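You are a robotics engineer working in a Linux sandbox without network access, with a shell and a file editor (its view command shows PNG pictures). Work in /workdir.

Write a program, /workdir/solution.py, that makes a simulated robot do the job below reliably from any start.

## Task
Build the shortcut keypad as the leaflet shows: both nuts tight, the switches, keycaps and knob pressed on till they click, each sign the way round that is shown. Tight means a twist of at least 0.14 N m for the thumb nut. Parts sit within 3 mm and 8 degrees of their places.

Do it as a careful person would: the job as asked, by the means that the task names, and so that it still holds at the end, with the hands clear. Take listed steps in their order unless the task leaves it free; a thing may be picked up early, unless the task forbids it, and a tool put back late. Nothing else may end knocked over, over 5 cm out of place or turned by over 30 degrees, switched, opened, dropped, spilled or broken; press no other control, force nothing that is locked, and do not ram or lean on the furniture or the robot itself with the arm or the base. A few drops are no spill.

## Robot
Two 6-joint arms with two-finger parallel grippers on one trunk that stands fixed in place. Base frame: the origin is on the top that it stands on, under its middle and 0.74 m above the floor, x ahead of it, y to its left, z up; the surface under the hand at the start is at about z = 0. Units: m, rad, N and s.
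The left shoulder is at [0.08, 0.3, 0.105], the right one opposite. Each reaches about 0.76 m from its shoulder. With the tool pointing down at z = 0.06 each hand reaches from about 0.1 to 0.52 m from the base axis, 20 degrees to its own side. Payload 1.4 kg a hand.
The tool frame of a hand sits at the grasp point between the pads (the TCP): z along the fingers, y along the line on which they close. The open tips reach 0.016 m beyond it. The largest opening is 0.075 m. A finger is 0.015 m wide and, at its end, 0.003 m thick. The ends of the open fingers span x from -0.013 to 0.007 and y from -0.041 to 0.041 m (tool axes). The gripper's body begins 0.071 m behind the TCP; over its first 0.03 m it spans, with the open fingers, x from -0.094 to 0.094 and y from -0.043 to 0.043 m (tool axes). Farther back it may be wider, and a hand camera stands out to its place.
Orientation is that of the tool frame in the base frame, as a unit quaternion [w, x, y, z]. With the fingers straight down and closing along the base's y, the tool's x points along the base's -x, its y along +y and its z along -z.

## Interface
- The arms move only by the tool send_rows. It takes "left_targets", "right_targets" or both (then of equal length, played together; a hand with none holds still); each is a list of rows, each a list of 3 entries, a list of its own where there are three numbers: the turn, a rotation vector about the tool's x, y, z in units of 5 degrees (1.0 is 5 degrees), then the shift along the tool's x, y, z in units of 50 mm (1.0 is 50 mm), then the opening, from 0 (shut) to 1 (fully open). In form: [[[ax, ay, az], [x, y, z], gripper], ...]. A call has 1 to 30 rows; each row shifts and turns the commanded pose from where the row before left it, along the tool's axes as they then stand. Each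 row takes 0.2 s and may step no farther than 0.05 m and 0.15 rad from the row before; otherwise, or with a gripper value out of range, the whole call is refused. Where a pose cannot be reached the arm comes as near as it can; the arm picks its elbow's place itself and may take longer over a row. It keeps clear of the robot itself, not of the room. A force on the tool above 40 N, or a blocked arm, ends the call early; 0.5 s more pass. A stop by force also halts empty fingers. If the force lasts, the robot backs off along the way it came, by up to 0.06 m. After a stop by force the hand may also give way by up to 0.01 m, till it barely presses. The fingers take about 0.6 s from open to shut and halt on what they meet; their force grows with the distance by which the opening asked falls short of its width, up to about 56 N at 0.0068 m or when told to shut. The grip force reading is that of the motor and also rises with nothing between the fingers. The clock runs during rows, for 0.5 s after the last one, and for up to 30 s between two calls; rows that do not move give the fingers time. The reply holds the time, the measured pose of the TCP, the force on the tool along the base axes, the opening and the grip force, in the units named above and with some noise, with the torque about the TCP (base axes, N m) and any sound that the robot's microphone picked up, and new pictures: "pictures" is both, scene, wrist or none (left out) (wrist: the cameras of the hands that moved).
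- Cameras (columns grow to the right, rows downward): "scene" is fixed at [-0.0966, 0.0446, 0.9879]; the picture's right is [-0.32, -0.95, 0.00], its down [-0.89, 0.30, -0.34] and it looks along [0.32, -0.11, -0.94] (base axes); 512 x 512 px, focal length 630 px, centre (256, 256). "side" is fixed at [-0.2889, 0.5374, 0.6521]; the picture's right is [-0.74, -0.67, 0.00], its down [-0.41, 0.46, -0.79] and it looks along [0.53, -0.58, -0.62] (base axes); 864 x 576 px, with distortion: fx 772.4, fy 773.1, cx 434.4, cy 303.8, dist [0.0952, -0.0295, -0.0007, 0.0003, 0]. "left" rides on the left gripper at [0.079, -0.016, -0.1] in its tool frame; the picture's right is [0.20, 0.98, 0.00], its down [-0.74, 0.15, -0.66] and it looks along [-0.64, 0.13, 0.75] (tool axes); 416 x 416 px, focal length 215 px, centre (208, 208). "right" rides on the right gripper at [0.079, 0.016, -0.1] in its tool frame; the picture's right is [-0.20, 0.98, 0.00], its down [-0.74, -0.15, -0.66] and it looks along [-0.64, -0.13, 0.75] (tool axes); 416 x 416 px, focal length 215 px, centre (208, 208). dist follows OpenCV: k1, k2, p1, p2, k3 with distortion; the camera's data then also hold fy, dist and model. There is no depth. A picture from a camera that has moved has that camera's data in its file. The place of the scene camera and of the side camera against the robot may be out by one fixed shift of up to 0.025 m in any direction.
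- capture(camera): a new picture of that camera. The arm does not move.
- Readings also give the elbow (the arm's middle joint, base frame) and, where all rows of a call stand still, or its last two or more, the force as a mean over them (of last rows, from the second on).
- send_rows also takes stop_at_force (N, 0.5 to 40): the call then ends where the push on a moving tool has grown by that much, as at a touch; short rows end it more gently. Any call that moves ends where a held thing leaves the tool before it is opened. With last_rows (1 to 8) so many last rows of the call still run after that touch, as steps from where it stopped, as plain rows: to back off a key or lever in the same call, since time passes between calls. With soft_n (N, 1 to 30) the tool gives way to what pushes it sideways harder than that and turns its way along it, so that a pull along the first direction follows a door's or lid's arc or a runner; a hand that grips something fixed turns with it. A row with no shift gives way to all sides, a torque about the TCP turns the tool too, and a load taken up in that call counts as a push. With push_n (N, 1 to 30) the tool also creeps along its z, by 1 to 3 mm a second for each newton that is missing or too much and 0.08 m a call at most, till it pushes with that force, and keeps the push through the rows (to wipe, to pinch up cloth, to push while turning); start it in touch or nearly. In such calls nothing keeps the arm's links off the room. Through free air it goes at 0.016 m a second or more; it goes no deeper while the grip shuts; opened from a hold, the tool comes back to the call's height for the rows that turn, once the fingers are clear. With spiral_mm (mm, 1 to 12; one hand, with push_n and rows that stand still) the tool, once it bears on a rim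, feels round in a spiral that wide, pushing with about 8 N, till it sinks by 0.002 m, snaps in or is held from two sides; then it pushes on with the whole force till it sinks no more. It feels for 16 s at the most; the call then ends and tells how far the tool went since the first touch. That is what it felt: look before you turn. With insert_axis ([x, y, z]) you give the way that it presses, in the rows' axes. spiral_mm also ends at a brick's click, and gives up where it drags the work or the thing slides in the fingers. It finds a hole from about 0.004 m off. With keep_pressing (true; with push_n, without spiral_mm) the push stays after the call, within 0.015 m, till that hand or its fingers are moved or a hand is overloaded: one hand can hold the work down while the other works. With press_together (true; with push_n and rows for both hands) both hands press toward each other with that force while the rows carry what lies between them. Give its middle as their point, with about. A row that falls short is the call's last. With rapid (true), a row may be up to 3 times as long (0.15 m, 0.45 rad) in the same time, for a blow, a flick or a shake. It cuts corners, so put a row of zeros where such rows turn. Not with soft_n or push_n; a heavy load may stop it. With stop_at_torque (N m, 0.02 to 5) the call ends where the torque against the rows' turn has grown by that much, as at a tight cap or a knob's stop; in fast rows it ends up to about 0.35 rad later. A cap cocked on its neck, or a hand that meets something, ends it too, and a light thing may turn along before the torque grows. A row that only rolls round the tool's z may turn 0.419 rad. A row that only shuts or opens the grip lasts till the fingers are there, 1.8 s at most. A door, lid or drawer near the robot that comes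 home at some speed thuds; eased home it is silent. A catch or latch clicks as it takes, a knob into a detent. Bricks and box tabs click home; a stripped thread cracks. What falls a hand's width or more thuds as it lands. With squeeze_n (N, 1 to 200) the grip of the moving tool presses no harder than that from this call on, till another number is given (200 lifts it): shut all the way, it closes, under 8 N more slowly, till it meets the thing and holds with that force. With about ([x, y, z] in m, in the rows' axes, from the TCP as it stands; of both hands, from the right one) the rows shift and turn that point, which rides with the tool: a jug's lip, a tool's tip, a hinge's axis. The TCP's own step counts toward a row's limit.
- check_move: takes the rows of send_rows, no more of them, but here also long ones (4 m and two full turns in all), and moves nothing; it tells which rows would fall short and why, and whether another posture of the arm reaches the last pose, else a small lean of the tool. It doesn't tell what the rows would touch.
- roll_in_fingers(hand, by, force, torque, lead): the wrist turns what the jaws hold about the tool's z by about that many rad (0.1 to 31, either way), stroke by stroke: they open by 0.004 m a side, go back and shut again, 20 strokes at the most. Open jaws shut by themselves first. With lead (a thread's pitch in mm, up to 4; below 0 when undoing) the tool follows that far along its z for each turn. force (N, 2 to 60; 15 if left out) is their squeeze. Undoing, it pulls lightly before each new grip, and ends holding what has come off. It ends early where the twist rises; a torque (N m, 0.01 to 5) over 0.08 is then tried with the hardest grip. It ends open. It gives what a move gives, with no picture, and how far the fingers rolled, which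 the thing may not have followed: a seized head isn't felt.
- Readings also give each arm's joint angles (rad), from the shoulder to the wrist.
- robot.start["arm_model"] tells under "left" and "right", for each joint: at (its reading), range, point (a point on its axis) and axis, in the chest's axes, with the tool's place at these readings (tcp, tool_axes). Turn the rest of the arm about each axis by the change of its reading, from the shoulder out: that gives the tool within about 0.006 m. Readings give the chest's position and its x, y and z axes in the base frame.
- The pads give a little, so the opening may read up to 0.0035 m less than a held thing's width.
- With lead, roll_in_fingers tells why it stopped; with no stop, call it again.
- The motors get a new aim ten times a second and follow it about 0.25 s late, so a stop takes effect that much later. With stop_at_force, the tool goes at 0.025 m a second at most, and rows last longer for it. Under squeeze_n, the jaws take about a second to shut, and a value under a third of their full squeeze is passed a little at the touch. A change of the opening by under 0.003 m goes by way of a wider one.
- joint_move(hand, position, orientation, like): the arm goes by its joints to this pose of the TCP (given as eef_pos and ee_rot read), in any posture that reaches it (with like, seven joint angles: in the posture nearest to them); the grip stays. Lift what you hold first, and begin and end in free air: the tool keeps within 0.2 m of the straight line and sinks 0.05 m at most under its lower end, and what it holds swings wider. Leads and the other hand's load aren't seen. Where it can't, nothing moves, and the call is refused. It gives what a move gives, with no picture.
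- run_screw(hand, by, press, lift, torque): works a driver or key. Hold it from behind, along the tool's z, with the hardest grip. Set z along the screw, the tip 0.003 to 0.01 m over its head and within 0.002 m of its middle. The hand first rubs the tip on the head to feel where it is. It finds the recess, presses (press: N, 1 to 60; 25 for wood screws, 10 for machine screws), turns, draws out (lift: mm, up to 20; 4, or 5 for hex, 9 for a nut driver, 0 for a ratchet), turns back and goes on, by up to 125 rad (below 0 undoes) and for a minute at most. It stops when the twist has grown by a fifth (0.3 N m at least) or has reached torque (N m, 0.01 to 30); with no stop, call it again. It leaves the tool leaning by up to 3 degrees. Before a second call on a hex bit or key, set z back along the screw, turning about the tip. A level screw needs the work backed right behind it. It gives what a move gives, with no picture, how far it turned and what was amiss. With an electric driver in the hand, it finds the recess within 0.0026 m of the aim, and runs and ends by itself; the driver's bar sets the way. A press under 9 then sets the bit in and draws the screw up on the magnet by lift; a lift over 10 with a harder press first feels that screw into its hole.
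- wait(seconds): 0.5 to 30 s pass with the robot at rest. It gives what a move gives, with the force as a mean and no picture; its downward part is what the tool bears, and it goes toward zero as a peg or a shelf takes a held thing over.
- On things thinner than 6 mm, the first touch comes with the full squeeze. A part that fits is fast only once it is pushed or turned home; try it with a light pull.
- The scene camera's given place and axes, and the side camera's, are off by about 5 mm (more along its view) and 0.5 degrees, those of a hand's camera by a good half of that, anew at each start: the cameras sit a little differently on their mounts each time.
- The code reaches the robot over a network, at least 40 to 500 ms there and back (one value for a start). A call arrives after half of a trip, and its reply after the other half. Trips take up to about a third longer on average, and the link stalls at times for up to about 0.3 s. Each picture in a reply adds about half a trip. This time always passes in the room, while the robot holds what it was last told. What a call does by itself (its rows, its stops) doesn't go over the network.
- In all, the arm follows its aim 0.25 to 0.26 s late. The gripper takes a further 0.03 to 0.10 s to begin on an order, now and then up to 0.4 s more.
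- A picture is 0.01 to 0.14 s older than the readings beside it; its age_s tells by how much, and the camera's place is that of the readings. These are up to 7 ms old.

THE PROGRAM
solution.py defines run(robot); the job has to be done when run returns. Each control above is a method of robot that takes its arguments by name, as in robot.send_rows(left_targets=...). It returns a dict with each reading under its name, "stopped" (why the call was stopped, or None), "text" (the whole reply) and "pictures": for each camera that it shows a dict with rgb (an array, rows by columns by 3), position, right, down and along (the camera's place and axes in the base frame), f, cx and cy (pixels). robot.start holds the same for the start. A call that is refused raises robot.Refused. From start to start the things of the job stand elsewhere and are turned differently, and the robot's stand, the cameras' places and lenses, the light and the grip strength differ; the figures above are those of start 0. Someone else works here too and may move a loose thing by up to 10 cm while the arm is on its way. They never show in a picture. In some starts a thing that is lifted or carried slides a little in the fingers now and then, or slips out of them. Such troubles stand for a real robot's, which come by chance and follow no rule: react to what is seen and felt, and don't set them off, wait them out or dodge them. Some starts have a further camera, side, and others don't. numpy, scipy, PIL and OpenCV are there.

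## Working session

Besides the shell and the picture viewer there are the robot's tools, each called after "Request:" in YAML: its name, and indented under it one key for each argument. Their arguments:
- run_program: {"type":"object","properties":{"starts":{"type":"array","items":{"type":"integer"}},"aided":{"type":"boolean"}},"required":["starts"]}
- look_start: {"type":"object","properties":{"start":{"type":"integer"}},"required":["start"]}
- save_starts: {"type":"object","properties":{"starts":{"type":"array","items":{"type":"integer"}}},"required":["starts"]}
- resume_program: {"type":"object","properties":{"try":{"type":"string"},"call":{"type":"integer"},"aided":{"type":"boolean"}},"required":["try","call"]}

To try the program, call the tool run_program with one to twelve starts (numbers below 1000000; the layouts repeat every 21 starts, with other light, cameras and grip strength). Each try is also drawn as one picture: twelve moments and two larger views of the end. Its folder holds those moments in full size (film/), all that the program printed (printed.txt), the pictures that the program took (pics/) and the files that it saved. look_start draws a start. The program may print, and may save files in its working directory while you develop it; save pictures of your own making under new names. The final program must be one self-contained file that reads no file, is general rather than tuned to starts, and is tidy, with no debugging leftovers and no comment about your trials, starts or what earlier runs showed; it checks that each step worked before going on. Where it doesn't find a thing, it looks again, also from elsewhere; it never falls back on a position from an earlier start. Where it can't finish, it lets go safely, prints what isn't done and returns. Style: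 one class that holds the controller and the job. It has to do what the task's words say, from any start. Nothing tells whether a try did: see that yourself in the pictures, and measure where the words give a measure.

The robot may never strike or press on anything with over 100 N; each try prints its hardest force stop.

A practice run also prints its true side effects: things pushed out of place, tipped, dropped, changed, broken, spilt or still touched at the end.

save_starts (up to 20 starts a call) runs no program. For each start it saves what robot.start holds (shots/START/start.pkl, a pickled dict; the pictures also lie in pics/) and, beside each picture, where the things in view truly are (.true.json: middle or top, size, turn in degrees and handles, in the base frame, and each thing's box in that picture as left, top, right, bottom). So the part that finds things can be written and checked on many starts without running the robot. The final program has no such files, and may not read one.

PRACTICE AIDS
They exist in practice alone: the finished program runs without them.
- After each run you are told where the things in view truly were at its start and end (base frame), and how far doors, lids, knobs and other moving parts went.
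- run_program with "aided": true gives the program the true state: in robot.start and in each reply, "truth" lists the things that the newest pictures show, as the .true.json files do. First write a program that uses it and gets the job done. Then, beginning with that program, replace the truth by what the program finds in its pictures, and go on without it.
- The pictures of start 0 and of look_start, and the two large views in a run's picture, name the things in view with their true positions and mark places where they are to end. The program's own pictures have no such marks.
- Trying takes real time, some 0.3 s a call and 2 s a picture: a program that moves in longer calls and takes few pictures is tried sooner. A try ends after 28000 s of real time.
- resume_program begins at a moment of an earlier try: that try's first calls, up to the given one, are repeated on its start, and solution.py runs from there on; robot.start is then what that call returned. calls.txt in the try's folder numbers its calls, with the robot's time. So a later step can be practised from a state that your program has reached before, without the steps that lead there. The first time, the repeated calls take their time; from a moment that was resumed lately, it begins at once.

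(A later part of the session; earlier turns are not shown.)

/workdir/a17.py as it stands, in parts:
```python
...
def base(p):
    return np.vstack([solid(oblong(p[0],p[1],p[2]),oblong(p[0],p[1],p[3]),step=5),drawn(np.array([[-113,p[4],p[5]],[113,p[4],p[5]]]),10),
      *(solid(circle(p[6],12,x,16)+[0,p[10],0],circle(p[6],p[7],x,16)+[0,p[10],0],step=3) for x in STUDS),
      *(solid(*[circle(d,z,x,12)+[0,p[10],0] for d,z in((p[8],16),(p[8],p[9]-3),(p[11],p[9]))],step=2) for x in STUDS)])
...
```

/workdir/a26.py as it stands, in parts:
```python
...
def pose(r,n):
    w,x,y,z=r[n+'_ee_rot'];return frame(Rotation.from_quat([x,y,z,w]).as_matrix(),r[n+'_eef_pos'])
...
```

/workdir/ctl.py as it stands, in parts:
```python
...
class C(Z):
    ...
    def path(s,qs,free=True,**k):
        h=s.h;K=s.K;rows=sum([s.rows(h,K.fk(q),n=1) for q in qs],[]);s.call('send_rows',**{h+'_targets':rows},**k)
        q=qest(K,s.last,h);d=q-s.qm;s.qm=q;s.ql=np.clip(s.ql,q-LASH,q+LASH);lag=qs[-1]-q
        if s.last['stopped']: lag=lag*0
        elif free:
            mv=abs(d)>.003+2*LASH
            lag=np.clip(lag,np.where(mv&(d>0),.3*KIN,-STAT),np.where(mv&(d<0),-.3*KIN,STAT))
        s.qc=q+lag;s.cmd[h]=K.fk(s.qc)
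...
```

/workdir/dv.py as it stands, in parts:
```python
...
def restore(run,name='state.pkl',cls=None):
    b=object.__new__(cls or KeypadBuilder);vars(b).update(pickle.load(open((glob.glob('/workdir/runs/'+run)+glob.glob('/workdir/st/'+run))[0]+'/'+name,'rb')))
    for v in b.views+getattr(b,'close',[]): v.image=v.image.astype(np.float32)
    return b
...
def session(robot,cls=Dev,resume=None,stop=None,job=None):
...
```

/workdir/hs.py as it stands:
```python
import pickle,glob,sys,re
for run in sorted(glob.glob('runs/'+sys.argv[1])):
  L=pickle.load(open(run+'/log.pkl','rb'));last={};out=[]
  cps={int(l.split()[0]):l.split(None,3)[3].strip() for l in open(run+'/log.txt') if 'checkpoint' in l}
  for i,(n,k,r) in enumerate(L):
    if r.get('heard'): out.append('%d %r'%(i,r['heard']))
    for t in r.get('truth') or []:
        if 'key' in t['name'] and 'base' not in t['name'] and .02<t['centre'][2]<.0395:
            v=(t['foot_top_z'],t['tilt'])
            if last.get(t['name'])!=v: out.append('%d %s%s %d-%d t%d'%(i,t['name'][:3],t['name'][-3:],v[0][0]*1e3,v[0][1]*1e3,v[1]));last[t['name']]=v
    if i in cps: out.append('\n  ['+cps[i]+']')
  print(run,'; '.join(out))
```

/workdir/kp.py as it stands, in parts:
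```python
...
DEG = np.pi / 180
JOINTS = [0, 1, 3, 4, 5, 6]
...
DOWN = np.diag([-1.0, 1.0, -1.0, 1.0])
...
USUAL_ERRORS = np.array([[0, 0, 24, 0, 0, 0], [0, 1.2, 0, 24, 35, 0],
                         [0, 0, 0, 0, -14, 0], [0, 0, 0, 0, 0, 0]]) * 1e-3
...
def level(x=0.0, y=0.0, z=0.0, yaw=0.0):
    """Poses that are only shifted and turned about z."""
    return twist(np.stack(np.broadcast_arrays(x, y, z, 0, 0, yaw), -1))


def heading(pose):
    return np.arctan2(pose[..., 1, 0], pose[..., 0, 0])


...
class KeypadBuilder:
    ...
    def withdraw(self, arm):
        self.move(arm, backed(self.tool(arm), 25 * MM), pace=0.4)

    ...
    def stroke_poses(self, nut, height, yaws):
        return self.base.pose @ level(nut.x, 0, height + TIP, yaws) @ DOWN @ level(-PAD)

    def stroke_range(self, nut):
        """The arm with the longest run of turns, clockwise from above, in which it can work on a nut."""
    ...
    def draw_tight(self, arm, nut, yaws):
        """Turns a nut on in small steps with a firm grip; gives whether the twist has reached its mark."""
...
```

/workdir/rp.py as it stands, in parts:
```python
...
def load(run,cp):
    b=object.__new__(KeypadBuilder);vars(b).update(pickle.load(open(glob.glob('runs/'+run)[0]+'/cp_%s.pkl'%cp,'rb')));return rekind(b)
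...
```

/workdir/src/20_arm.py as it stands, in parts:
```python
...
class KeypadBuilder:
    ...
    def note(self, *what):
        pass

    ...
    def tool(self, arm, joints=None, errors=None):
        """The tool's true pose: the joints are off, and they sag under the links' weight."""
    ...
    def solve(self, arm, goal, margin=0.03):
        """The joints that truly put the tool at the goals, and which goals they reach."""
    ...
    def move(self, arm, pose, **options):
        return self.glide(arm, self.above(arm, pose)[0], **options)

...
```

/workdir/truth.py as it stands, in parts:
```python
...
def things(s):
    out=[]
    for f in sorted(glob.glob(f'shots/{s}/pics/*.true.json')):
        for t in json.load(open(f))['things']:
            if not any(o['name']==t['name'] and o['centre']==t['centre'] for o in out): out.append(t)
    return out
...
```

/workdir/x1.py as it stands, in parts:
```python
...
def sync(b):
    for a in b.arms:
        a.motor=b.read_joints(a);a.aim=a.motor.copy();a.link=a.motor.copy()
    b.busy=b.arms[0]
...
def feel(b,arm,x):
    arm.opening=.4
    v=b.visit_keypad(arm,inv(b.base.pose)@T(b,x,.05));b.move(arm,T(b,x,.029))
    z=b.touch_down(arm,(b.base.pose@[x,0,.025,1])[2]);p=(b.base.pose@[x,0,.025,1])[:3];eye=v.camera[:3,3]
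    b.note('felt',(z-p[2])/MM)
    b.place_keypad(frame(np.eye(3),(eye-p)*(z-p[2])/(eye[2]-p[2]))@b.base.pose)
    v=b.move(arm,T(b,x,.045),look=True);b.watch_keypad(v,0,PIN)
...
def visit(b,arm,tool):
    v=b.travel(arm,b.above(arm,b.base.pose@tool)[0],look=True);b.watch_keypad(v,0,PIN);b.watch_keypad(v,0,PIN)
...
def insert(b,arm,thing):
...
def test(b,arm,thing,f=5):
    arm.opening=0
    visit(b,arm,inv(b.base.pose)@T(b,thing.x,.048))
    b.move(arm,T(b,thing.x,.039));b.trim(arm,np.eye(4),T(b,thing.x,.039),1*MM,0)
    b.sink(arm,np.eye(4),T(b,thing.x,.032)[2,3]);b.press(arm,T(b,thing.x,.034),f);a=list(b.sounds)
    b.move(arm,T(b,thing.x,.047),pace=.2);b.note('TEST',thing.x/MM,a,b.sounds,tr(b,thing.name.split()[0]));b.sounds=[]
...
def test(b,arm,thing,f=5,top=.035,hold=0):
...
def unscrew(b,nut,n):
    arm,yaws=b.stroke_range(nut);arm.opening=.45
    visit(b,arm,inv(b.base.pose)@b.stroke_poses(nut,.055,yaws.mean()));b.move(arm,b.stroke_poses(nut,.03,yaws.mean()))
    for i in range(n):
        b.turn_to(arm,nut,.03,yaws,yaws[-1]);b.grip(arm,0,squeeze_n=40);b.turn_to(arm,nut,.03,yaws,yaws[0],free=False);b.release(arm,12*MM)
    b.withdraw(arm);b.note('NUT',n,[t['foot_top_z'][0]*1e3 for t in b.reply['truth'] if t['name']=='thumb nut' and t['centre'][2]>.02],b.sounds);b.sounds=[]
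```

View /workdir/start0/pics/000_scene.png

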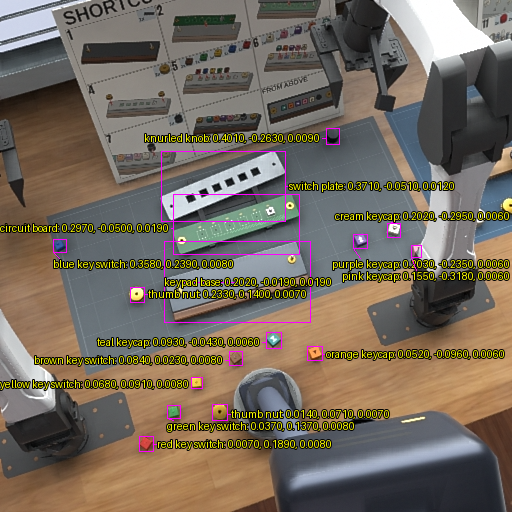

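```bash
cd /workdir; for r in 045 046 047 048 049 050; do echo "== $r"; grep -E "TEST|NUT|tip|pull|snap|pop" runs/${r}_*/log.txt | cut -c1-190 | head -30; done
```

```text
== 045
309 762s tip red switch 4 3.2 [] [227. 384.] z21 t0
310 763s tip red switch 8 4.2 [] [226. 383.] z20 t7
311 764s tip red switch 15 10.4 [] [226. 383.] z20 t6
316 771s gripped 2.8 ['snap']
317 772s pull 2 -2.2 [] [227. 384.] z20 t0
318 772s pull 4 -4.4 [] [227. 384.] z20 t0
319 773s pull 6 -6.4 [] [227. 384.] z20 t0
320 774s pull 8 -5.7 ['pop'] [227. 384.] z22 t0
323 778s left ['snap', 'pop'] [227. 384.] z20 t0
330 785s tip red switch 4 -0.67 ['snap'] [227. 384.] z20 t0
331 786s tip red switch 8 2.2 [] [227. 384.] z20 t0
332 788s tip red switch 15 9.0 [] [227. 384.] z20 t0
333 789s off ['pop'] [227. 384.] z20 t0
340 797s gripped 3.2 ['snap']
341 798s pull 2 -2.5 [] [227. 384.] z20 t0
342 799s pull 4 -4.7 [] [227. 384.] z20 t0
343 800s pull 6 -6.1 ['pop'] [227. 384.] z21 t0
346 804s left ['snap', 'pop'] [227. 384.] z20 t0
== 046
261 706s tip 0 0 [-1.4 1.8 36.2] 0.90 [] [227. 384.] z21-36 t0
262 707s tip -2 0 [-1.0 2.2 35.9] 2.0 [] [227. 384.] z21-36 t1
263 708s tip -3 1 [-0.7 2.0 34.7] 3.6 ['snap'] [227. 384.] z20-35 t0
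264 709s tip -3 4 [-0.6 2.0 34.7] 6.0 [] [227. 384.] z20-35 t0
265 710s tip -3 8 [-0.3 2.0 34.2] 13.0 [] [227. 384.] z20-35 t0
266 711s tip -3 15 [0.4 1.3 33.2] 15.0 [] [227. 384.] z20-35 t0
267 713s tip -3 8 [-0.1 2.0 34.2] 12.5 [] [227. 384.] z20-35 t0
268 714s tip -3 4 [-0.2 2.1 34.5] 8.8 [] [227. 384.] z20-35 t0
269 715s tip -3 1 [-0.9 2.2 34.9] 4.1 [] [227. 384.] z20-35 t0
270 716s tip -2 0 [-1.1 2.0 35.0] 3.5 [] [227. 384.] z20-35 t0
271 717s tip 0 0 [-1.1 1.6 35.0] 1.0 [] [227. 384.] z20-35 t0
272 718s tip 3 0 [-0.8 0.2 36.7] -0.30 ['pop'] [227. 384.] z20-35 t0
273 719s tip 12 0 [-0.7 0.2 44.7] -1.1 [] [227. 384.] z20-35 t0
280 727s pull 4 [-1.1 0.0 27.6] -0.50 [] [227. 384.] z21-37 t0
281 728s pull 7 [-1.3 0.3 28.8] -1.2 [] [227. 384.] z22-38 t0
282 729s back [-0.6 -0.1 25.9] -0.80 ['snap'] [227. 384.] z20-35 t0
283 730s released [-0.3 -0.3 25.2] -0.30 ['pop'] [227. 384.] z20-35 t0
    feel(b,arm,t.x);insert(b,arm,t);tip(b,arm,t,.035,S)
== 047
== 048
259 706s TEST -60.0 ['snap'] ['snap', 'pop'] [227. 384.] z20-35 t0
    self.sink(arm, tips, height - beyond)
== 049
258 709s TEST -60.0 ['snap'] ['snap', 'pop'] [227. 384.] z20-35 t0
303 767s TEST 36.0 [] [] [238. 288.] z20-35 t0
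311 777s NUT 18 [-35.0 -19.0 -17.0] [19.0] []
317 785s TEST -60.0 ['snap'] ['snap', 'pop'] [227. 384.] z20-35 t0
324 794s NUT 12 [-10.0 -13.0] [20.0] []
333 805s TEST -60.0 ['snap'] ['snap', 'pop'] [227. 384.] z20-35 t0
340 813s NUT 12 [-13.0 -8.0] [30.0] []
347 822s TEST -60.0 ['snap'] ['snap', 'pop'] [227. 384.] z20-35 t0
357 834s NUT 30 [-9.0 -7.0 -4.0 -4.0 -4.0] [60.0] []
365 844s TEST -60.0 ['snap'] ['snap', 'pop'] [228. 384.] z20-35 t0
== 050
259 720s TEST red switch 28 [] 1.7 [] 4.3 ['snap'] 11.2 [] 24.5 off ['pop'] [227. 383.] z20-35 t0
303 774s TEST blue switch 5 ['snap'] 4.4 [] 8.9 off ['pop'] [230. 360.] z20-35 t0
336 821s TEST green switch 5 ['snap'] 3.9 [] 4.6 off ['pop'] [235. 312.] z20-35 t0
363 855s touch [0.3 -0.4 1.2 -2.7 -0.0 -0.5] 0.90 ['snap'] [227. 383.] z32-43 t2
373 869s TEST teal keycap 15 [] 5.1 [] 5.7 [] 14.6 [] 15.7 off [] [227. 383.] z32-43 t0
381 881s TEST teal keycap 15 [] 7.3 [] 6.6 [] 16.8 [] 17.3 off [] [227. 383.] z32-43 t0
386 887s pull 3 [-1.2 -0.0 36.2] 0.50 [] [227. 384.] z32-43 t0
387 888s pull 5 [-1.4 0.4 38.0] -1.3 [] [227. 384.] z33-45 t1
399 905s TEST teal keycap 15 [] 4.7 [] 4.3 [] 13.0 [] 16.0 off [] [227. 383.] z32-43 t0
408 921s NUT 1 [25.0] []
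415 936s TEST blue switch 5 ['snap'] 5.1 [] 5.7 off [] [230. 360.] z20-35 t0
432 967s NUT 3 [26.0] []
444 987s TEST blue switch 5 [] 4.5 [] 4.9 off [] [230. 360.] z20-35 t0
450 996s TEST green switch 5 ['snap'] 8.3 [] 10.2 off [] [235. 312.] z20-35 t0
```

```bash
cd /workdir; cat hop.py | head -30; python3 hop.py '043*' 'board|plate|nut' | cut -c1-170 | head -90
```

```text
import glob,re,sys,pickle,numpy as np
for run in sorted(glob.glob('runs/'+sys.argv[1])):
  L=pickle.load(open(run+'/log.pkl','rb'));cur=None;print('==',run)
  for l in open(run+'/log.txt'):
    w=l.split()
    if 'checkpoint' in l: cur=' '.join(w[3:]);
    if len(w)>2 and w[2]=='sunk' and re.search(sys.argv[2],cur):
      i=int(w[0]);v=re.search(r'\[(.*?)\] (\S+) (.*)',l);T=[t for t in L[i][2].get('truth') or [] if all(x in t['name'] for x in cur.replace('keycap','cap').replace('first ','').replace('second ','').split()) and t['centre'][2]>.022]
      print(cur[:3]+cur[-3:],i,w[3],v.group(1).replace('-0.0','0'),'F',v.group(2),v.group(3).replace('[]',''),'|',*['%d t%d'%(t['foot_top_z'][0]*1e3,t['tilt']) for t in T[-1:]])
== runs/043_start64
boaard 58 30.7 -1.8 -0.3 1.8 0.5 3.6 0.1 F 1.6  | 26 t3
boaard 59 24.3 -0.7 -0.3 1.2 0.5 3.1 0.1 F 3.4  | 20 t3
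boaard 60 18.0 -0.6 -0.4 4.3 0.4 3.1 0.1 F 5.9  | 18 t2
plaate 93 31.7 -1.8 0.0 -3.5 0.9 4.0 0.0 F -0.71  | 21 t4
plaate 94 26.3 -0.5 -0.3 -1.3 0.9 3.8 0.1 F 1.2  | 21 t3
plaate 95 21.0 -0.3 -0.5 1.7 0.9 4.0 0.0 F 4.7  | 21 t2
firnut 177 29.7 -1.9 -0.9 3.6 -1.8 -2.1 -1.0 F -0.17  | 36 t3
firnut 200 29.7 0.1 -2.2 3.6 -0.4 -0.4 0.0 F 0.47  | 37 t1
firnut 205 29.7 0.2 0.3 3.3 0.5 -0.7 0.1 F 0.55  | 36 t0
firnut 233 29.7 0.2 0.2 4.1 1.2 0.0 -0.1 F 0.69  | 36 t4
firnut 252 29.7 0.6 1.0 5.6 0.8 -0.9 0 F -1.9  | 37 t4
firnut 267 29.7 0.3 1.5 4.1 0.9 -0.9 -0.1 F -0.52  | 36 t3
firnut 275 29.7 0.4 -0.4 7.0 0.3 -0.3 0.1 F -1.9  | 39 t3
firnut 285 29.7 0.7 1.3 7.4 0.4 -0.5 -0.1 F -4.9  | 40 t2
firnut 308 29.7 -0.7 0.8 7.1 1.0 -0.2 0.0 F -1.2  | 39 t2
firnut 328 29.7 0.4 -0.4 9.0 0.8 -0.5 -0.2 F 1.0  | 41 t2
firnut 384 29.7 0.6 1.5 2.2 2.4 -0.7 0.1 F 0.52  | 32 t2
secnut 638 29.7 0.0 0.3 5.3 2.0 -0.3 -0.2 F 3.7  | 25 t0
secnut 646 29.7 0.7 0.3 5.2 1.6 -0.3 -0.3 F 3.4  | 25 t0
secnut 656 29.7 0.7 0.3 4.7 1.6 -0.2 -0.3 F 4.1  | 25 t0
secnut 670 29.7 0.7 1.2 4.5 2.0 -0.1 -0.7 F 3.6  | 25 t0
secnut 682 29.7 0.8 0.3 4.7 1.8 -0.4 -0.5 F 3.5  | 25 t0
secnut 693 29.7 0.5 -0.3 0.5 1.6 0.3 -0.4 F 1.8  | 25 t0
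== runs/043_start65
boaard 58 30.7 1.2 -1.9 -2.7 -3.4 -2.8 0.1 F -0.26  | 24 t3
boaard 59 24.3 0.8 -1.0 -1.6 -3.2 -2.9 0.0 F 1.4  | 19 t3
boaard 60 18.0 0.0 -0.5 1.0 -3.2 -2.7 0.0 F 3.5  | 17 t3
plaate 91 31.7 -1.0 -0.6 -0.6 1.0 2.3 0.2 F 0.78  | 28 t2
plaate 92 26.3 -0.7 -0.8 -0.8 1.2 2.6 0.1 F 3.3  | 22 t3
plaate 93 21.0 -0.4 -0.8 1.7 1.2 2.5 0.0 F 3.9  | 20 t2
firnut 128 29.7 -0.4 0 -0.6 0.2 0.8 -1.2 F 0.49  | 30 t0
secnut 262 29.7 -0.9 -0.2 4.6 -2.3 2.5 1.1 F 6.4  | 25 t0
secnut 278 29.7 -1.1 -0.5 4.6 -2.2 0.9 1.0 F 5.6  | 25 t0
secnut 293 29.7 0.6 -2.1 -2.3 -3.3 1.2 1.1 F 0.19  | 25 t0
== runs/043_start66
boaard 57 30.7 -0.7 0.2 5.5 -0.6 1.6 -0.1 F 0.96  | 37 t1
boaard 63 30.7 -0.2 1.0 2.8 -0.4 1.8 -0.4 F 0.90  | 33 t1
boaard 68 30.7 -1.1 0.3 2.3 -0.4 2.2 -0.4 F 0.50  | 32 t1
boaard 69 24.3 -0.9 0.2 1.1 -0.4 2.2 -0.4 F 3.6  | 24 t1
boaard 70 18.0 -1.1 0.3 1.1 -0.4 2.3 -0.4 F 4.0  | 18 t1
plaate 106 31.7 -0.8 -0.4 4.0 0.3 -1.4 -0.3 F 1.3  | 35 t1
== runs/043_start67
boaard 63 30.7 -1.1 -0.9 4.5 -5.0 -2.4 -0.1 F 0.91  | 35 t5
boaard 69 30.7 0.2 -1.9 5.6 -3.9 -1.9 -0.5 F -0.27  | 36 t3
boaard 82 30.7 -2.1 -0.2 6.4 -2.2 -0.4 -0.3 F -1.1  | 36 t2
boaard 88 30.7 -0.7 0.4 4.0 -0.6 -0.5 -0.1 F -4.9  | 36 t1
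boaard 97 30.7 -2.0 0.9 4.8 -1.6 -0.3 -0.1 F -10.8  | 36 t1
boaard 110 30.7 -0.2 -0.7 9.4 -3.6 -1.8 -0.1 F -2.5  | 37 t3
boaard 114 30.7 -0.2 0.5 6.6 -2.6 -1.0 0.2 F 3.8  | 36 t2
boaard 122 30.7 -0.5 1.2 5.3 -1.5 -0.5 0.2 F -5.6  | 36 t1
boaard 127 30.7 -1.5 1.0 6.2 -3.3 -1.0 0.6 F -4.3  | 36 t3
boaard 137 30.7 -0.5 0.7 6.1 -1.2 -0.5 0 F -0.92  | 37 t1
boaard 177 30.7 1.2 -4.4 7.4 -6.6 -3.0 -0.2 F 10.1  | 35 t6
boaard 189 30.7 0.4 0.4 5.5 -2.5 -1.5 -0.3 F 3.2  | 34 t3
boaard 194 30.7 -1.5 3.2 5.0 -4.1 -1.3 0.0 F 0.15  | 35 t4
boaard 201 30.7 -0.1 -0.2 4.4 -3.2 -1.8 -0.3 F 0.65  | 32 t3
boaard 206 30.7 -0.5 0.3 4.9 -2.5 -1.1 0.2 F -1.6  | 34 t2
boaard 212 30.7 -0.3 -0.7 7.5 -4.2 -2.1 -0.1 F -0.94  | 36 t4
boaard 219 30.7 -0.7 -0.5 9.4 -3.8 -1.4 0.0 F 0.92  | 36 t3
boaard 224 30.7 -2.1 1.6 4.6 -2.3 -0.7 -0.3 F -3.0  | 36 t2
boaard 231 30.7 -0.3 0.2 6.9 -3.0 -1.0 0.1 F 1.6  | 36 t3
boaard 238 30.7 -0.4 0.5 6.0 -1.1 -0.4 0 F -2.3  | 37 t1
boaard 270 30.7 0.2 0.1 5.4 -0.3 -0.3 -0.4 F -2.8  | 36 t2
boaard 278 30.7 -1.2 0.5 5.4 -5.0 -1.7 0.1 F -6.1  | 34 t5
boaard 286 30.7 0 1.2 6.2 -5.3 -2.0 0.2 F -4.4  | 35 t5
boaard 292 30.7 0.5 -1.5 11.1 -5.3 -2.5 -0.3 F -1.2  | 38 t5
boaard 302 30.7 1.4 -2.8 9.5 -5.1 -2.6 0.0 F -0.17  | 36 t5
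boaard 309 30.7 0.8 -1.1 10.6 -8.9 -4.0 -0.3 F -0.91  | 34 t8
boaard 315 30.7 -1.5 -1.4 6.4 -6.4 -2.1 -0.1 F 0.49  | 35 t5
boaard 322 30.7 2.3 -0.7 5.3 -1.4 -0.4 0.1 F 1.4  | 37 t2
boaard 334 30.7 -0.2 1.0 5.3 -0.7 -0.3 0.3 F 0.50  | 36 t1
boaard 347 30.7 1.4 -1.8 -4.2 -2.0 -0.6 0.0 F 0.21  | 26 t2
boaard 348 24.3 1.9 -1.6 -2.0 -1.9 -0.7 0.1 F -0.14  | 22 t2
boaard 349 18.0 1.8 -1.6 1.0 -1.8 -0.6 0.1 F 5.1  | 19 t2
plaate 382 31.7 -0.4 -1.1 -2.8 -3.0 2.3 0.0 F -0.27  | 25 t4
plaate 383 26.3 0.3 -0.4 -0.9 -3.0 2.3 0 F 2.0  | 22 t4
plaate 384 21.0 0.4 -0.4 0.4 -2.9 2.2 0.0 F 2.9  | 20 t4
firnut 414 29.7 -0.1 0.7 0.1 0.4 0.5 0.5 F -3.5  | 30 t5
== runs/043_start68
boaard 50 30.7 -0.6 0.0 7.2 -4.7 2.8 0.1 F 10.0  | 34 t6
boaard 55 30.7 0.5 0.4 7.5 -4.8 3.0 0.1 F 9.8  | 34 t6
boaard 61 30.7 0.7 -1.1 7.7 -4.7 2.7 0.6 F 9.6  | 35 t5
boaard 66 30.7 -1.1 -3.4 -2.6 -5.9 3.9 0.7 F 0.01  | 19 t8
boaard 67 24.3 -0.5 -2.9 1.2 -6.0 3.9 0.7 F 4.0  | 16 t8
boaard 68 18.0 0.4 -2.2 6.9 -5.8 3.8 0.6 F 9.9  | 16 t8
plaate 93 31.7 0.3 1.4 -1.3 5.0 -0.6 -0.1 F 0.46  | 27 t5
plaate 94 26.3 -0.1 0.3 -0.6 5.4 -0.5 -0.3 F 2.8  | 22 t6
plaate 95 21.0 -0.2 0.2 0.3 5.8 -0.5 -0.3 F 3.7  | 19 t6
firnut 119 29.7 -0.8 0.2 5.6 -0.5 2.8 0.2 F 6.4  | 36 t4
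```

```bash
cd /workdir; cat > q1.py <<'E'
from dv import *
for run,calls in (('043_start67',(56,57,58,59,60,61,62,63,64,65,66,67,68,69)),('043_start68',(44,45,46,47,48,49,50,51,52,53)),('043_start64',(54,55,56,57,58))):
    L=pickle.load(open('runs/%s/log.pkl'%run,'rb'));b=restore(run)
    print(run,'base',b.base.pose[:3,3]*1e3,heading(b.base.pose)/DEG)
    for i in calls:
        n,k,r=L[i]
        a=[a for a in b.arms if a.name+'_targets' in k][0]
        if n!='send_rows': continue
        q=np.array(r[a.name+'_joint angles'])[JOINTS];t=b.tool(a,q)
        print(i,a.name,len(k[a.name+'_targets']),np.round(q,2).tolist(),t[:3,3]*1e3,t[:2,2]/DEG,r[a.name+'_wrist_force'],[v for kk,v in r.items() if 'reach' in kk])
a=b.arms[0];print(a.limits.round(2).tolist());a.errors=USUAL_ERRORS
for z in (.02,.04,.06,.08):
  for yaw in (0,90,180):
    print(z,yaw,' '.join('%.2f'%b.solve(a,level(a.points[0,0]+r,a.points[0,1],z,yaw*DEG)@DOWN)[0][3] for r in np.arange(.1,.52,.04)))
E
python3 q1.py
```

```text
043_start67 base [ 196.8 -118.     1.4] -1.170960467006308
56 left 1 [1.04, 0.79, 0.94, 1.31, 1.57, 0.98] [ 256.9 -118.7   68.2] [ 1.7 -6. ] [-0.4, 1.3, -0.2] []
57 left 1 [1.04, 0.79, 0.94, 1.32, 1.56, 0.98] [ 258.7 -117.8   68.8] [ 1.6 -6.1] [-0.9, 1.8, -1.0] []
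58 left 1 [1.03, 0.79, 0.92, 1.32, 1.56, 0.98] [ 260.9 -119.7   71.5] [ 1.9 -6.6] [-0.8, 1.1, -1.0] []
59 left 1 [1.03, 0.79, 0.94, 1.31, 1.56, 0.98] [ 260.8 -119.5   68.9] [ 1.9 -6.5] [0.9, -1.1, 0.7] []
60 left 1 [1.03, 0.79, 0.96, 1.3, 1.56, 0.98] [ 260.9 -116.1   63.6] [ 1.5 -5.9] [-2.0, 2.5, -0.8] []
61 left 1 [1.04, 0.79, 0.96, 1.3, 1.57, 0.98] [ 258.3 -117.3   63.4] [ 1.6 -5.8] [-0.1, 1.8, -0.4] []
62 left 1 [1.04, 0.79, 0.96, 1.3, 1.57, 0.98] [ 257.7 -118.1   63.4] [ 1.6 -5.9] [-0.2, 0.0, 0.5] []
63 left 3 [1.04, 0.81, 0.96, 1.3, 1.56, 0.98] [ 256.7 -118.2   56.9] [ 0.9 -5.3] [-0.9, 2.0, 0.4] []
64 left 3 [1.04, 0.81, 0.92, 1.34, 1.56, 0.98] [ 257.1 -117.5   65.4] [ 0.8 -5.3] [-0.8, 1.1, -0.7] []
65 left 1 [1.05, 0.82, 0.89, 1.34, 1.6, 0.98] [ 260.  -119.8   66.8] [ 3.  -4.6] [-1.2, 1.9, -0.3] []
66 left 1 [1.05, 0.82, 0.9, 1.34, 1.6, 0.98] [ 258.6 -119.1   65. ] [ 2.9 -4.5] [0.4, -1.0, 0.0] []
67 left 1 [1.05, 0.82, 0.9, 1.34, 1.6, 0.98] [ 258.4 -118.8   65. ] [ 2.8 -4.3] [-1.0, 3.0, -1.2] []
68 left 1 [1.05, 0.82, 0.88, 1.35, 1.6, 0.98] [ 258.9 -120.5   69. ] [ 3.  -4.7] [-0.3, 1.4, -0.4] []
69 left 3 [1.05, 0.85, 0.88, 1.35, 1.6, 0.98] [ 257.4 -120.3   57.3] [ 2.2 -3.5] [-0.5, 0.8, 0.3] []
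043_start68 base [231.7 323.6   0. ] -84.62377089049805
44 left 2 [1.48, 0.04, 2.21, 0.9, 1.55, -1.13] [116.8  70.6  18.4] [-0.2  0.3] [-0.9, -0.5, 0.3] []
45 left 1 [1.48, 0.04, 2.21, 0.9, 1.56, -1.13] [117.1  71.2  18. ] [-0.1  0.6] [-0.1, -0.3, 0.1] []
46 left 2 [1.48, -0.01, 2.12, 1.04, 1.56, -1.14] [117.8  73.1  50.4] [-0.1  1.1] [0.2, -0.8, 0.0] []
48 left 14 [0.42, -0.23, 2.23, 1.16, 1.57, -1.09] [237.5 263.2  73.2] [-0.6  0.6] [-0.6, 0.7, 0.2] []
49 left 1 [0.4, -0.21, 2.26, 1.12, 1.56, -1.11] [240.7 264.3  64.2] [-0.7  0. ] [0.1, -0.8, 0.7] []
50 left 3 [0.4, -0.1, 2.22, 1.15, 1.56, -1.11] [238.7 265.2  53.8] [-6.2  2.5] [-0.9, 0.1, 8.5] []
51 left 3 [0.4, -0.11, 2.2, 1.18, 1.56, -1.11] [239.4 265.3  60.6] [-6.5  2.6] [-0.3, -0.5, -0.5] []
52 left 1 [0.43, -0.18, 2.24, 1.14, 1.59, -1.08] [239.8 263.8  64.5] [-1.6  2.7] [0.9, 0.0, 0.0] []
53 left 1 [0.44, -0.18, 2.23, 1.14, 1.59, -1.08] [239.8 262.8  65.5] [-1.6  2.8] [-1.7, 1.0, -1.3] []
043_start64 base [121.9 -72.1  -4.1] 91.18745867703227
54 right 1 [1.43, 0.24, 1.77, 1.12, 1.57, -0.19] [123.8 -10.8  61.4] [ 0.1 -0.2] [-1.3, -0.3, -0.8] []
55 right 1 [1.43, 0.24, 1.77, 1.12, 1.57, -0.19] [123.6 -10.3  61.3] [ 0.1 -0.1] [0.3, -0.1, 0.0] []
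56 right 1 [1.43, 0.24, 1.76, 1.12, 1.57, -0.19] [123.7  -9.9  62. ] [ 0.1 -0. ] [-0.1, -0.4, -1.4] []
57 right 1 [1.43, 0.24, 1.76, 1.12, 1.57, -0.19] [123.7  -9.9  62. ] [ 0.1 -0. ] [-0.6, -1.8, -1.8] []
58 right 3 [1.43, 0.32, 1.76, 1.12, 1.57, -0.19] [123.  -13.8  41.3] [-0.4 -4.3] [-0.1, 0.7, 0.7] []
[[-2.58, 3.02], [-1.54, 2.06], [0.03, 3.05], [-1.54, 1.54], [0.03, 3.11], [-2.06, 2.06]]
0.02 0 0.98 0.91 0.88 0.88 0.90 0.95 1.01 1.10 1.23 1.47 1.40
0.02 90 1.09 0.98 0.91 0.88 0.88 0.90 0.94 1.01 1.10 1.22 1.44
0.02 180 1.33 1.14 1.00 0.92 0.88 0.88 0.89 0.93 1.00 1.08 1.20
0.04 0 1.08 1.01 0.97 0.96 0.98 1.02 1.08 1.17 1.30 1.62 1.45
0.04 90 1.18 1.07 1.01 0.97 0.96 0.98 1.02 1.08 1.17 1.30 1.57
0.04 180 1.40 1.23 1.10 1.02 0.97 0.96 0.97 1.01 1.07 1.15 1.27
0.06 0 1.17 1.10 1.06 1.05 1.06 1.10 1.16 1.25 1.38 1.49 1.48
0.06 90 1.27 1.17 1.10 1.06 1.05 1.06 1.09 1.15 1.24 1.38 1.69
0.06 180 1.47 1.31 1.19 1.11 1.06 1.05 1.05 1.09 1.14 1.22 1.35
0.08 0 1.26 1.18 1.14 1.13 1.14 1.17 1.23 1.32 1.47 1.55 1.52
0.08 90 1.35 1.25 1.18 1.14 1.13 1.14 1.17 1.23 1.32 1.46 1.98
0.08 180 1.54 1.39 1.27 1.19 1.15 1.13 1.13 1.16 1.22 1.30 1.43
```

```bash
cd /workdir; python3 hs.py 2>&1 | grep -E "==|snap|pop" | cut -c1-150 | head -60; cat > solution.py <<'E'
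import sys;sys.path.insert(0,'/workdir')
from x1 import *
def retighten(b,nut):
    arm,yaws=b.stroke_range(nut);arm.opening=.45
    visit(b,arm,inv(b.base.pose)@b.stroke_poses(nut,.055,yaws.mean()));b.move(arm,b.stroke_poses(nut,.03,yaws.mean()))
    for i in range(5):
        ok=b.draw_tight(arm,nut,yaws);b.note('TIGHT',ok,b.sounds);b.sounds=[]
        if ok: break
    b.withdraw(arm);b.note('TIGHT left',b.sounds);b.sounds=[]
def job(b):
    sync(b);arm=b.arms[0];red,blue,yellow,green,brown,nut=[b.things[i] for i in (5,6,7,8,9,3)]
    feel(b,arm,red.x);insert(b,arm,red);test(b,arm,red)
    insert(b,arm,green);test(b,arm,green)
    unscrew(b,nut,1);test(b,arm,red);test(b,arm,green)
    retighten(b,nut);test(b,arm,red);test(b,arm,green)
    insert(b,arm,blue);test(b,arm,blue);test(b,arm,blue)
def run(robot): session(robot,resume=('043_start68','second_nut'),job=job)
E
```

```text
(no output)
```

Request:
resume_program:
  try: "043_start68"
  call: 398
  aided: true

```text
start 68: the program ran to its end; ended at 940 s after 209 calls; force stops 0; side effects: none; picture: runs/051_start68/film.png
truly, at the start (base frame, m): keypad base middle [0.226, 0.323, 0.019], turned -85.0 degrees; circuit board middle [0.166, 0.101, 0.009], turned -148.0 degrees; switch plate middle [0.44, 0.339, 0.012], turned -89.0 degrees; thumb nut middle [0.312, 0.394, 0.007], turned -63.0 degrees; thumb nut middle [0.329, 0.445, 0.007], turned 32.0 degrees; red key switch middle [0.363, 0.407, 0.008], turned 175.0 degrees; blue key switch middle [0.269, 0.542, 0.008], turned 44.0 degrees; yellow key switch middle [0.028, 0.488, 0.008], turned 165.0 degrees; green key switch middle [0.416, 0.571, 0.008], turned -122.0 degrees; brown key switch middle [0.143, 0.243, 0.008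], turned 34.0 degrees; teal keycap middle [0.381, 0.151, 0.006], turned -118.0 degrees; orange keycap middle [0.413, 0.023, 0.006], turned 80.0 degrees; purple keycap middle [0.302, 0.027, 0.006], turned -105.0 degrees; pink keycap middle [0.11, 0.376, 0.006], turned 3.0 degrees; cream keycap middle [0.435, 0.146, 0.006], turned -101.0 degrees; knurled knob middle [0.336, 0.145, 0.009], turned -81.0 degrees
truly, at the end (base frame, m): keypad base middle [0.227, 0.323, 0.019], turned -83.0 degrees; circuit board middle [0.234, 0.324, 0.027], turned -83.0 degrees; switch plate middle [0.234, 0.324, 0.023], turned -83.0 degrees; thumb nut middle [0.207, 0.17, 0.01], turned -169.0 degrees; thumb nut middle [0.222, 0.418, 0.032], turned 5.0 degrees; red key switch middle [0.227, 0.384, 0.028], turned 97.0 degrees; blue key switch middle [0.23, 0.36, 0.028], turned 7.0 degrees; yellow key switch middle [0.028, 0.488, 0.008], turned 165.0 degrees; green key switch middle [0.235, 0.311, 0.03], turned -176.0 degrees; brown key switch middle [0.143, 0.243, 0.008], turned 34.0 degrees; teal keycap middle [0.381, 0.151, 0.006], turned -118.0 degrees; purple keycap middle [0.302, 0.027, 0.006], turned -105.0 degrees; pink keycap middle [0.11, 0.376, 0.006], turned 3.0 degrees; cream keycap middle [0.435, 0.146, 0.006], turned -101.0 degrees; knurled knob middle [0.336, 0.145, 0.009], turned -81.0 degrees; amplifier chassis middle [0.31, -0.42, 0.054], turned -90.0 degrees
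cpu 10
```

```bash
cd /workdir; grep -E "TEST|NUT|TIGHT|draw|snap|pop|Error|upright|left" runs/051_*/log.txt | cut -c1-190; cat hs.py; python3 hs.py 043_start64 | cut -c1-170 | tail -60;  python3 hs.py 043_start65 | cut -c1-170 | tail -30
```

```text
226 662s plan red switch left True 5.1 0.00 2 [223.5 384.2]
251 700s upright [0.6 -1.8 2.1 -0.2 0.2 -0.2] 0.20 [] [227. 383.] z23-39 t2
253 702s left [-1.6 -1.7 25.9 -0.2 1.1 -0.0] -0.90 [] [227. 384.] z21-37 t0
259 710s TEST red switch 5 [] 5.3 ['snap'] 4.6 off ['pop'] [227. 384.] z20-35 t0
261 710s plan green switch left True 5.4 0.00 2 [232.3 312.7]
286 748s upright [0.9 1.2 4.5 0.6 -0.2 -0.0] 4.7 [] [235. 314.] z25-41 t2
288 751s left [5.4 1.8 25.1 0.8 -1.1 0.2] -0.50 [] [235. 312.] z20-40 t23
300 764s TEST green switch 5 [] 10.3 [] 9.9 off [] [235. 311.] z20-40 t23
301 764s window left 35 8.0
309 780s NUT 1 [25.0] []
318 798s TEST red switch 5 ['snap'] 4.2 [] 9.1 off [] [227. 384.] z20-35 t0
327 809s TEST green switch 5 [] 10.0 [] 10.3 off [] [235. 311.] z20-40 t22
328 809s window left 35 8.0
349 838s draw [0.0 1.0 3.0 3.0 1.0 3.0 3.0 4.0 5.0 6.0 6.0 0.0 2.0 -1.0 3.0 3.0 1.0] 20.0
350 840s TIGHT False []
364 856s draw [0.0 3.0 6.0 6.0 4.0 7.0 12.0 13.0 10.0 16.0 23.0 27.0 36.0] 19.8
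365 858s TIGHT True []
366 859s TIGHT left []
374 872s TEST red switch 5 [] 4.4 [] 4.4 off [] [227. 384.] z20-35 t0
384 884s TEST green switch 5 [] 9.8 [] 8.7 off [] [235. 311.] z20-40 t22
386 884s plan blue switch left True 5.2 0.00 2 [226.8 360.0]
411 919s upright [1.3 -0.9 3.3 0.0 -0.3 0.1] 0.60 [] [230. 360.] z21-37 t1
413 922s left [1.9 -0.8 26.3 -0.1 -0.2 0.0] -0.70 [] [230. 360.] z21-37 t0
420 930s TEST blue switch 5 ['snap'] 3.6 [] 4.1 off [] [230. 360.] z20-35 t0
428 940s TEST blue switch 5 [] 7.7 [] 8.6 off [] [230. 360.] z20-35 t0
import pickle,glob,sys,re
for run in sorted(glob.glob('runs/'+sys.argv[1])):
  L=pickle.load(open(run+'/log.pkl','rb'));last={};out=[]
  cps={int(l.split()[0]):l.split(None,3)[3].strip() for l in open(run+'/log.txt') if 'checkpoint' in l}
  for i,(n,k,r) in enumerate(L):
    if r.get('heard'): out.append('%d %r'%(i,r['heard']))
    for t in r.get('truth') or []:
        if 'key' in t['name'] and 'base' not in t['name'] and .02<t['centre'][2]<.0395:
            v=(t['foot_top_z'],t['tilt'])
            if last.get(t['name'])!=v: out.append('%d %s%s %d-%d t%d'%(i,t['name'][:3],t['name'][-3:],v[0][0]*1e3,v[0][1]*1e3,v[1]));last[t['name']]=v
    if i in cps: out.append('\n  ['+cps[i]+']')
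  print(run,'; '.join(out))
runs/043_start64 
  [board]; 
  [plate]; 
  [first nut]; 
  [second nut]; 
  [red switch]; 821 redtch 31-47 t1; 824 redtch 28-45 t5; 825 redtch 26-44 t5; 826 redtch 25-42 t5; 834 redtch 27-45 t5; 835 redtch 28-45 t5; 836 redtch 24-41 t5; 837 red
  [blue switch]; 885 blutch 26-41 t1; 886 blutch 28-44 t0; 888 blutch 29-45 t0; 889 blutch 29-44 t0; 891 blutch 28-44 t0; 893 'snap'; 893 blutch 20-36 t2; 894 blutch 20-3
  [yellow switch]; 911 yeltch 30-45 t1; 914 yeltch 27-43 t3; 916 yeltch 26-43 t4; 918 yeltch 26-42 t4; 919 yeltch 25-41 t4; 920 yeltch 25-42 t4; 923 yeltch 26-42 t4; 924 
  [green switch]; 1138 gretch 26-43 t4; 1139 gretch 29-45 t3; 1143 gretch 27-43 t3; 1146 gretch 26-43 t3; 1148 gretch 26-42 t3; 1149 gretch 24-41 t3; 1156 gretch 25-41 t3
  [brown switch]; 1187 brotch 29-44 t1; 1188 brotch 29-45 t1; 1190 brotch 25-42 t4; 1191 brotch 24-41 t4; 1193 brotch 25-41 t4; 1198 brotch 23-40 t4; 1200 brotch 22-39 t4
  [teal keycap]; 1237 teacap 31-42 t1; 1239 teacap 22-34 t2; 1254 teacap 31-42 t1; 1268 redtch 20-35 t1; 1269 redtch 20-36 t2; 1269 teacap 33-44 t0; 1270 'snap'; 1270 red
  [orange keycap]; 1294 oracap 30-41 t1; 1295 oracap 31-42 t1; 1303 'snap'; 1303 blutch 19-35 t1; 1303 oracap 31-43 t4; 1304 blutch 19-35 t0; 1304 oracap 31-43 t1; 1305 b
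  [purple keycap]; 1320 purcap 31-43 t1; 1321 purcap 32-43 t1; 1329 yeltch 20-36 t3; 1332 'snap'; 1332 yeltch 19-35 t1; 1332 purcap 31-43 t1; 1333 yeltch 19-35 t0; 1333 p
  [pink keycap]; 1350 pincap 33-44 t0; 1360 pincap 34-45 t1; 1361 'snap'; 1361 gretch 19-35 t0; 1361 pincap 31-42 t0; 1362 pincap 31-43 t0; 1363 gretch 20-35 t0; 1363 pin
  [cream keycap]; 1376 crecap 33-44 t1; 1394 brotch 19-35 t0; 1394 crecap 32-44 t2; 1395 'snap'; 1395 crecap 31-42 t0; 1396 crecap 31-43 t0; 1397 brotch 20-35 t0; 1397 cr
  [knob]; 1424 'snap'
runs/043_start65 
  [board]; 
  [plate]; 
  [first nut]; 
  [second nut]; 
  [red switch]; 389 redtch 28-44 t1; 404 redtch 31-48 t4; 407 redtch 30-47 t4; 410 redtch 25-42 t4; 411 redtch 29-47 t5; 412 redtch 28-45 t4; 420 redtch 29-46 t4; 421 red
  [blue switch]; 483 blutch 31-47 t1; 486 blutch 25-41 t3; 487 blutch 26-42 t3; 488 blutch 26-42 t2; 492 blutch 25-41 t3; 496 blutch 24-41 t3; 497 blutch 24-40 t3; 498 bl
  [yellow switch]; 531 yeltch 26-42 t3; 532 yeltch 25-42 t3; 533 yeltch 26-42 t3; 534 yeltch 27-43 t3; 536 yeltch 26-43 t3; 539 yeltch 26-42 t3; 543 yeltch 26-43 t3; 544 
  [green switch]; 622 gretch 31-47 t1; 626 gretch 30-47 t4; 628 gretch 29-46 t4; 629 gretch 26-43 t4; 631 gretch 30-47 t4; 632 gretch 27-44 t4; 633 gretch 26-43 t4; 646 g
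  [brown switch]; 682 brotch 22-38 t1; 702 brotch 29-44 t0; 705 brotch 30-45 t1; 706 brotch 30-46 t1; 707 brotch 31-47 t1; 714 'snap'; 714 yeltch 21-37 t0; 714 gretch 21-
  [teal keycap]; 732 teacap 27-39 t1; 777 redtch 20-40 t23; 883 redtch 20-41 t21; 884 redtch 20-40 t24; 908 redtch 20-40 t23; 909 redtch 19-40 t23; 909 teacap 33-46 t8; 9
  [orange keycap]; 946 oracap 33-45 t3; 948 oracap 32-44 t3; 952 'snap'; 952 oracap 31-43 t2; 953 oracap 32-43 t2; 954 oracap 32-43 t0; 
  [purple keycap]; 977 purcap 30-41 t1; 996 purcap 29-40 t1; 997 purcap 29-41 t1; 1005 yeltch 20-38 t5; 1006 yeltch 21-37 t2; 1007 yeltch 21-36 t0; 1030 'snap'; 1030 yelt
  [pink keycap]; 1124 pincap 30-41 t1; 1146 pincap 29-41 t1; 1179 gretch 21-37 t1; 1180 gretch 21-37 t2; 1181 gretch 21-37 t3; 1184 'snap'; 1184 gretch 20-36 t1; 1184 pin
  [cream keycap]; 1206 crecap 34-45 t0; 1208 crecap 18-29 t2; 1236 crecap 34-45 t0; 1255 'snap'; 1255 crecap 31-43 t2; 1258 crecap 32-43 t0; 
  [knob]; 1317 'snap'
```

```bash
cd /workdir; sed -n 1,200p runs/051_*/log.txt | grep -vE "TEST|NUT|draw" | cut -c1-150 | sed -n 3,62p
```

```text
223 661s felt 1.5
224 662s keypad 0.43 [-0.2 -0.3 -0.4 0.3 0.2 -0.1] #1
226 662s plan red switch left True 5.1 0.00 2 [223.5 384.2]
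228 667s confirm red switch 0.44 [0.5 -1.7 -0.1] #2
230 669s   trim [2.7 2.1 0.9 4.9] [-4.0 4.3 -11.3 0.0 0.0 0.0] [-3.3 13.5 1.3 -2.6 5.4 6.9]
231 670s   trim [1.9 1.2 0.9 2.2] [-2.1 2.0 -7.4 0.0 0.0 0.0] [0.1 3.6 -14.0 1.6 4.6 2.7]
232 671s   trim [-2.0 0.2 -1.9 3.2] [-2.5 2.9 5.2 0.0 0.0 0.0] [-0.2 1.5 -5.1 -0.2 2.6 1.8]
233 672s   trim [0.5 0.2 0.0 1.3] [-0.0 0.0 -1.9 0.0 0.0 0.0] [-1.0 8.7 9.5 -8.4 5.1 3.9]
234 674s table -0.07 1.2 4.0
235 676s height [1.8 -0.2 -2.2] 0.00
236 677s height [2.0 -0.1 -1.9] -0.90
237 678s height [2.0 -0.1 -1.9] 0.10
238 680s height [2.2 0.2 -1.6] -0.20
238 680s before 0.40 [-0.3 0.1 -0.2 -0.0 0.0 0.9] #3
239 682s gap 14.9 [0.6 -0.3 18.8]
243 689s keypad 0.36 [-0.2 0.8 -0.1 0.1 -0.1 0.5] #4
243 689s keypad 0.35 [0.1 -0.0 -0.1 0.1 -0.1 -0.0] #5
244 690s keypad 0.38 [0.6 -1.0 -0.3 0.0 -0.1 -0.5] #6
244 690s   trim [-1.7 0.8 -0.0 -7.8] [-5.5 -0.0 5.5 0.0 0.0 0.0] [4.8 2.1 1.6 -1.5 13.0 7.7]
245 691s   trim [-0.2 1.1 -0.0 -14.4] [-6.2 0.0 -1.5 0.0 0.0 0.0] [-8.2 -9.9 7.7 -3.4 5.3 -3.4]
246 692s   trim [-0.1 0.9 -0.0 -16.3] [-5.1 0.0 -1.4 0.0 0.0 0.0] [-10.7 -3.7 -5.7 -1.1 1.6 -1.8]
247 693s   trim [0.5 0.6 0.0 -23.2] [-3.0 0.0 -3.2 0.0 0.0 0.0] [-11.3 -5.2 -1.5 -1.2 0.8 -5.0]
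248 694s   trim [0.5 0.4 0.0 -22.9] [-2.1 0.0 -2.8 0.0 0.0 0.0] [-13.5 -5.3 -6.5 -1.4 -0.7 -1.1]
248 694s hover [-1.8 1.3 6.1 5.8 7.3 1.3] 0.00 [] [226. 385.] z25-43 t7
249 696s touch [-3.0 1.5 4.3 5.9 8.3 1.5] 3.8 [] [226. 385.] z24-42 t8
250 698s slide [1.6 -2.7 3.3 5.6 6.5 0.1] 2.0 [] [228. 383.] z23-41 t7
251 700s upright [0.6 -1.8 2.1 -0.2 0.2 -0.2] 0.20 [] [227. 383.] z23-39 t2
252 701s released [-0.4 -1.8 1.9 -0.2 0.4 -0.1] -0.40 [] [227. 384.] z21-37 t0
253 702s left [-1.6 -1.7 25.9 -0.2 1.1 -0.0] -0.90 [] [227. 384.] z21-37 t0
255 704s keypad 0.40 [-0.1 0.5 0.1 0.1 0.0 0.0] #7
255 704s keypad 0.40 [-0.3 0.1 0.2 0.2 0.1 -0.0] #8
256 706s   trim [-0.5 0.4 0.1 0.2] [-2.9 -2.4 1.3 0.0 0.0 0.0] [1.5 -8.8 8.1 -6.8 4.7 -0.1]
261 710s plan green switch left True 5.4 0.00 2 [232.3 312.7]
263 714s confirm green switch 0.41 [-0.1 -0.2 0.2] #9
265 716s   trim [-1.7 1.4 -1.9 6.7] [-4.8 3.9 1.0 0.0 0.0 0.0] [-6.7 2.9 10.0 -12.6 0.0 6.3]
266 717s   trim [-0.4 0.1 -1.6 2.3] [-0.6 3.8 -0.1 0.0 0.0 0.0] [-5.0 1.2 1.1 -3.1 0.8 2.0]
267 718s   trim [1.5 1.4 0.0 -2.4] [-0.9 0.0 -9.2 0.0 0.0 0.0] [-2.2 4.6 1.4 -6.8 0.2 1.5]
268 719s   trim [1.4 1.4 0.0 -1.1] [-0.9 0.0 -9.2 0.0 0.0 0.0] [-1.8 0.4 -12.2 -3.6 0.2 1.7]
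269 720s   trim [-0.0 0.4 0.0 -1.1] [-0.7 0.0 -1.0 0.0 0.0 0.0] [-1.4 0.4 -14.1 3.0 -0.3 0.6]
270 722s table 0.00 1.8 4.5
271 723s height [-1.6 -2.4 -4.8] 0.00
272 725s height [-1.8 -2.5 -4.7] -0.60
273 727s height [-1.5 -2.5 -4.8] -0.30
274 728s height [-1.7 -2.6 -4.9] 0.50
274 728s before 0.39 [-0.0 0.2 -0.2 -0.0 -0.0 -0.1] #10
275 730s gap 14.9 [-1.2 3.2 15.5]
279 737s keypad 0.42 [0.4 0.1 -0.4 -0.1 0.1 -0.1] #11
279 737s keypad 0.42 [0.0 -0.0 -0.3 -0.1 0.1 -0.0] #12
280 739s keypad 0.46 [-0.3 -1.0 -0.3 -0.5 -0.1 0.2] #13
280 739s   trim [4.7 -0.5 -0.0 3.1] [-4.2 0.0 -19.8 0.0 0.0 0.0] [1.0 8.1 -6.6 -9.3 5.6 5.0]
281 740s   trim [1.3 0.3 -0.0 -1.5] [-3.5 0.0 -5.4 0.0 0.0 0.0] [-6.1 -2.4 -7.9 -4.0 2.4 -1.1]
282 741s   trim [1.0 0.2 -0.0 -1.1] [-2.6 0.0 -4.3 0.0 0.0 0.0] [-7.7 -0.7 -11.3 -0.3 0.4 0.4]
283 742s   trim [0.2 -0.3 -0.0 -4.5] [1.2 0.0 -0.9 0.0 0.0 0.0] [-3.9 -3.2 -11.0 0.3 0.1 0.6]
283 742s hover [2.0 0.6 13.5 6.3 5.7 0.2] 0.00 [] [238. 312.] z32-50 t8
284 744s touch [-0.5 2.4 6.7 7.7 9.0 0.1] 6.6 [] [236. 314.] z25-44 t11
285 747s slide [1.3 0.7 5.8 6.3 6.1 -0.0] 5.8 [] [236. 314.] z25-43 t9
286 748s upright [0.9 1.2 4.5 0.6 -0.2 -0.0] 4.7 [] [235. 314.] z25-41 t2
287 750s released [4.7 1.7 5.1 0.7 -1.1 -0.0] 1.3 [] [235. 312.] z20-40 t23
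288 751s left [5.4 1.8 25.1 0.8 -1.1 0.2] -0.50 [] [235. 312.] z20-40 t23
290 753s keypad 0.40 [0.7 0.6 -0.1 -0.4 -0.0 -0.2] #14
```

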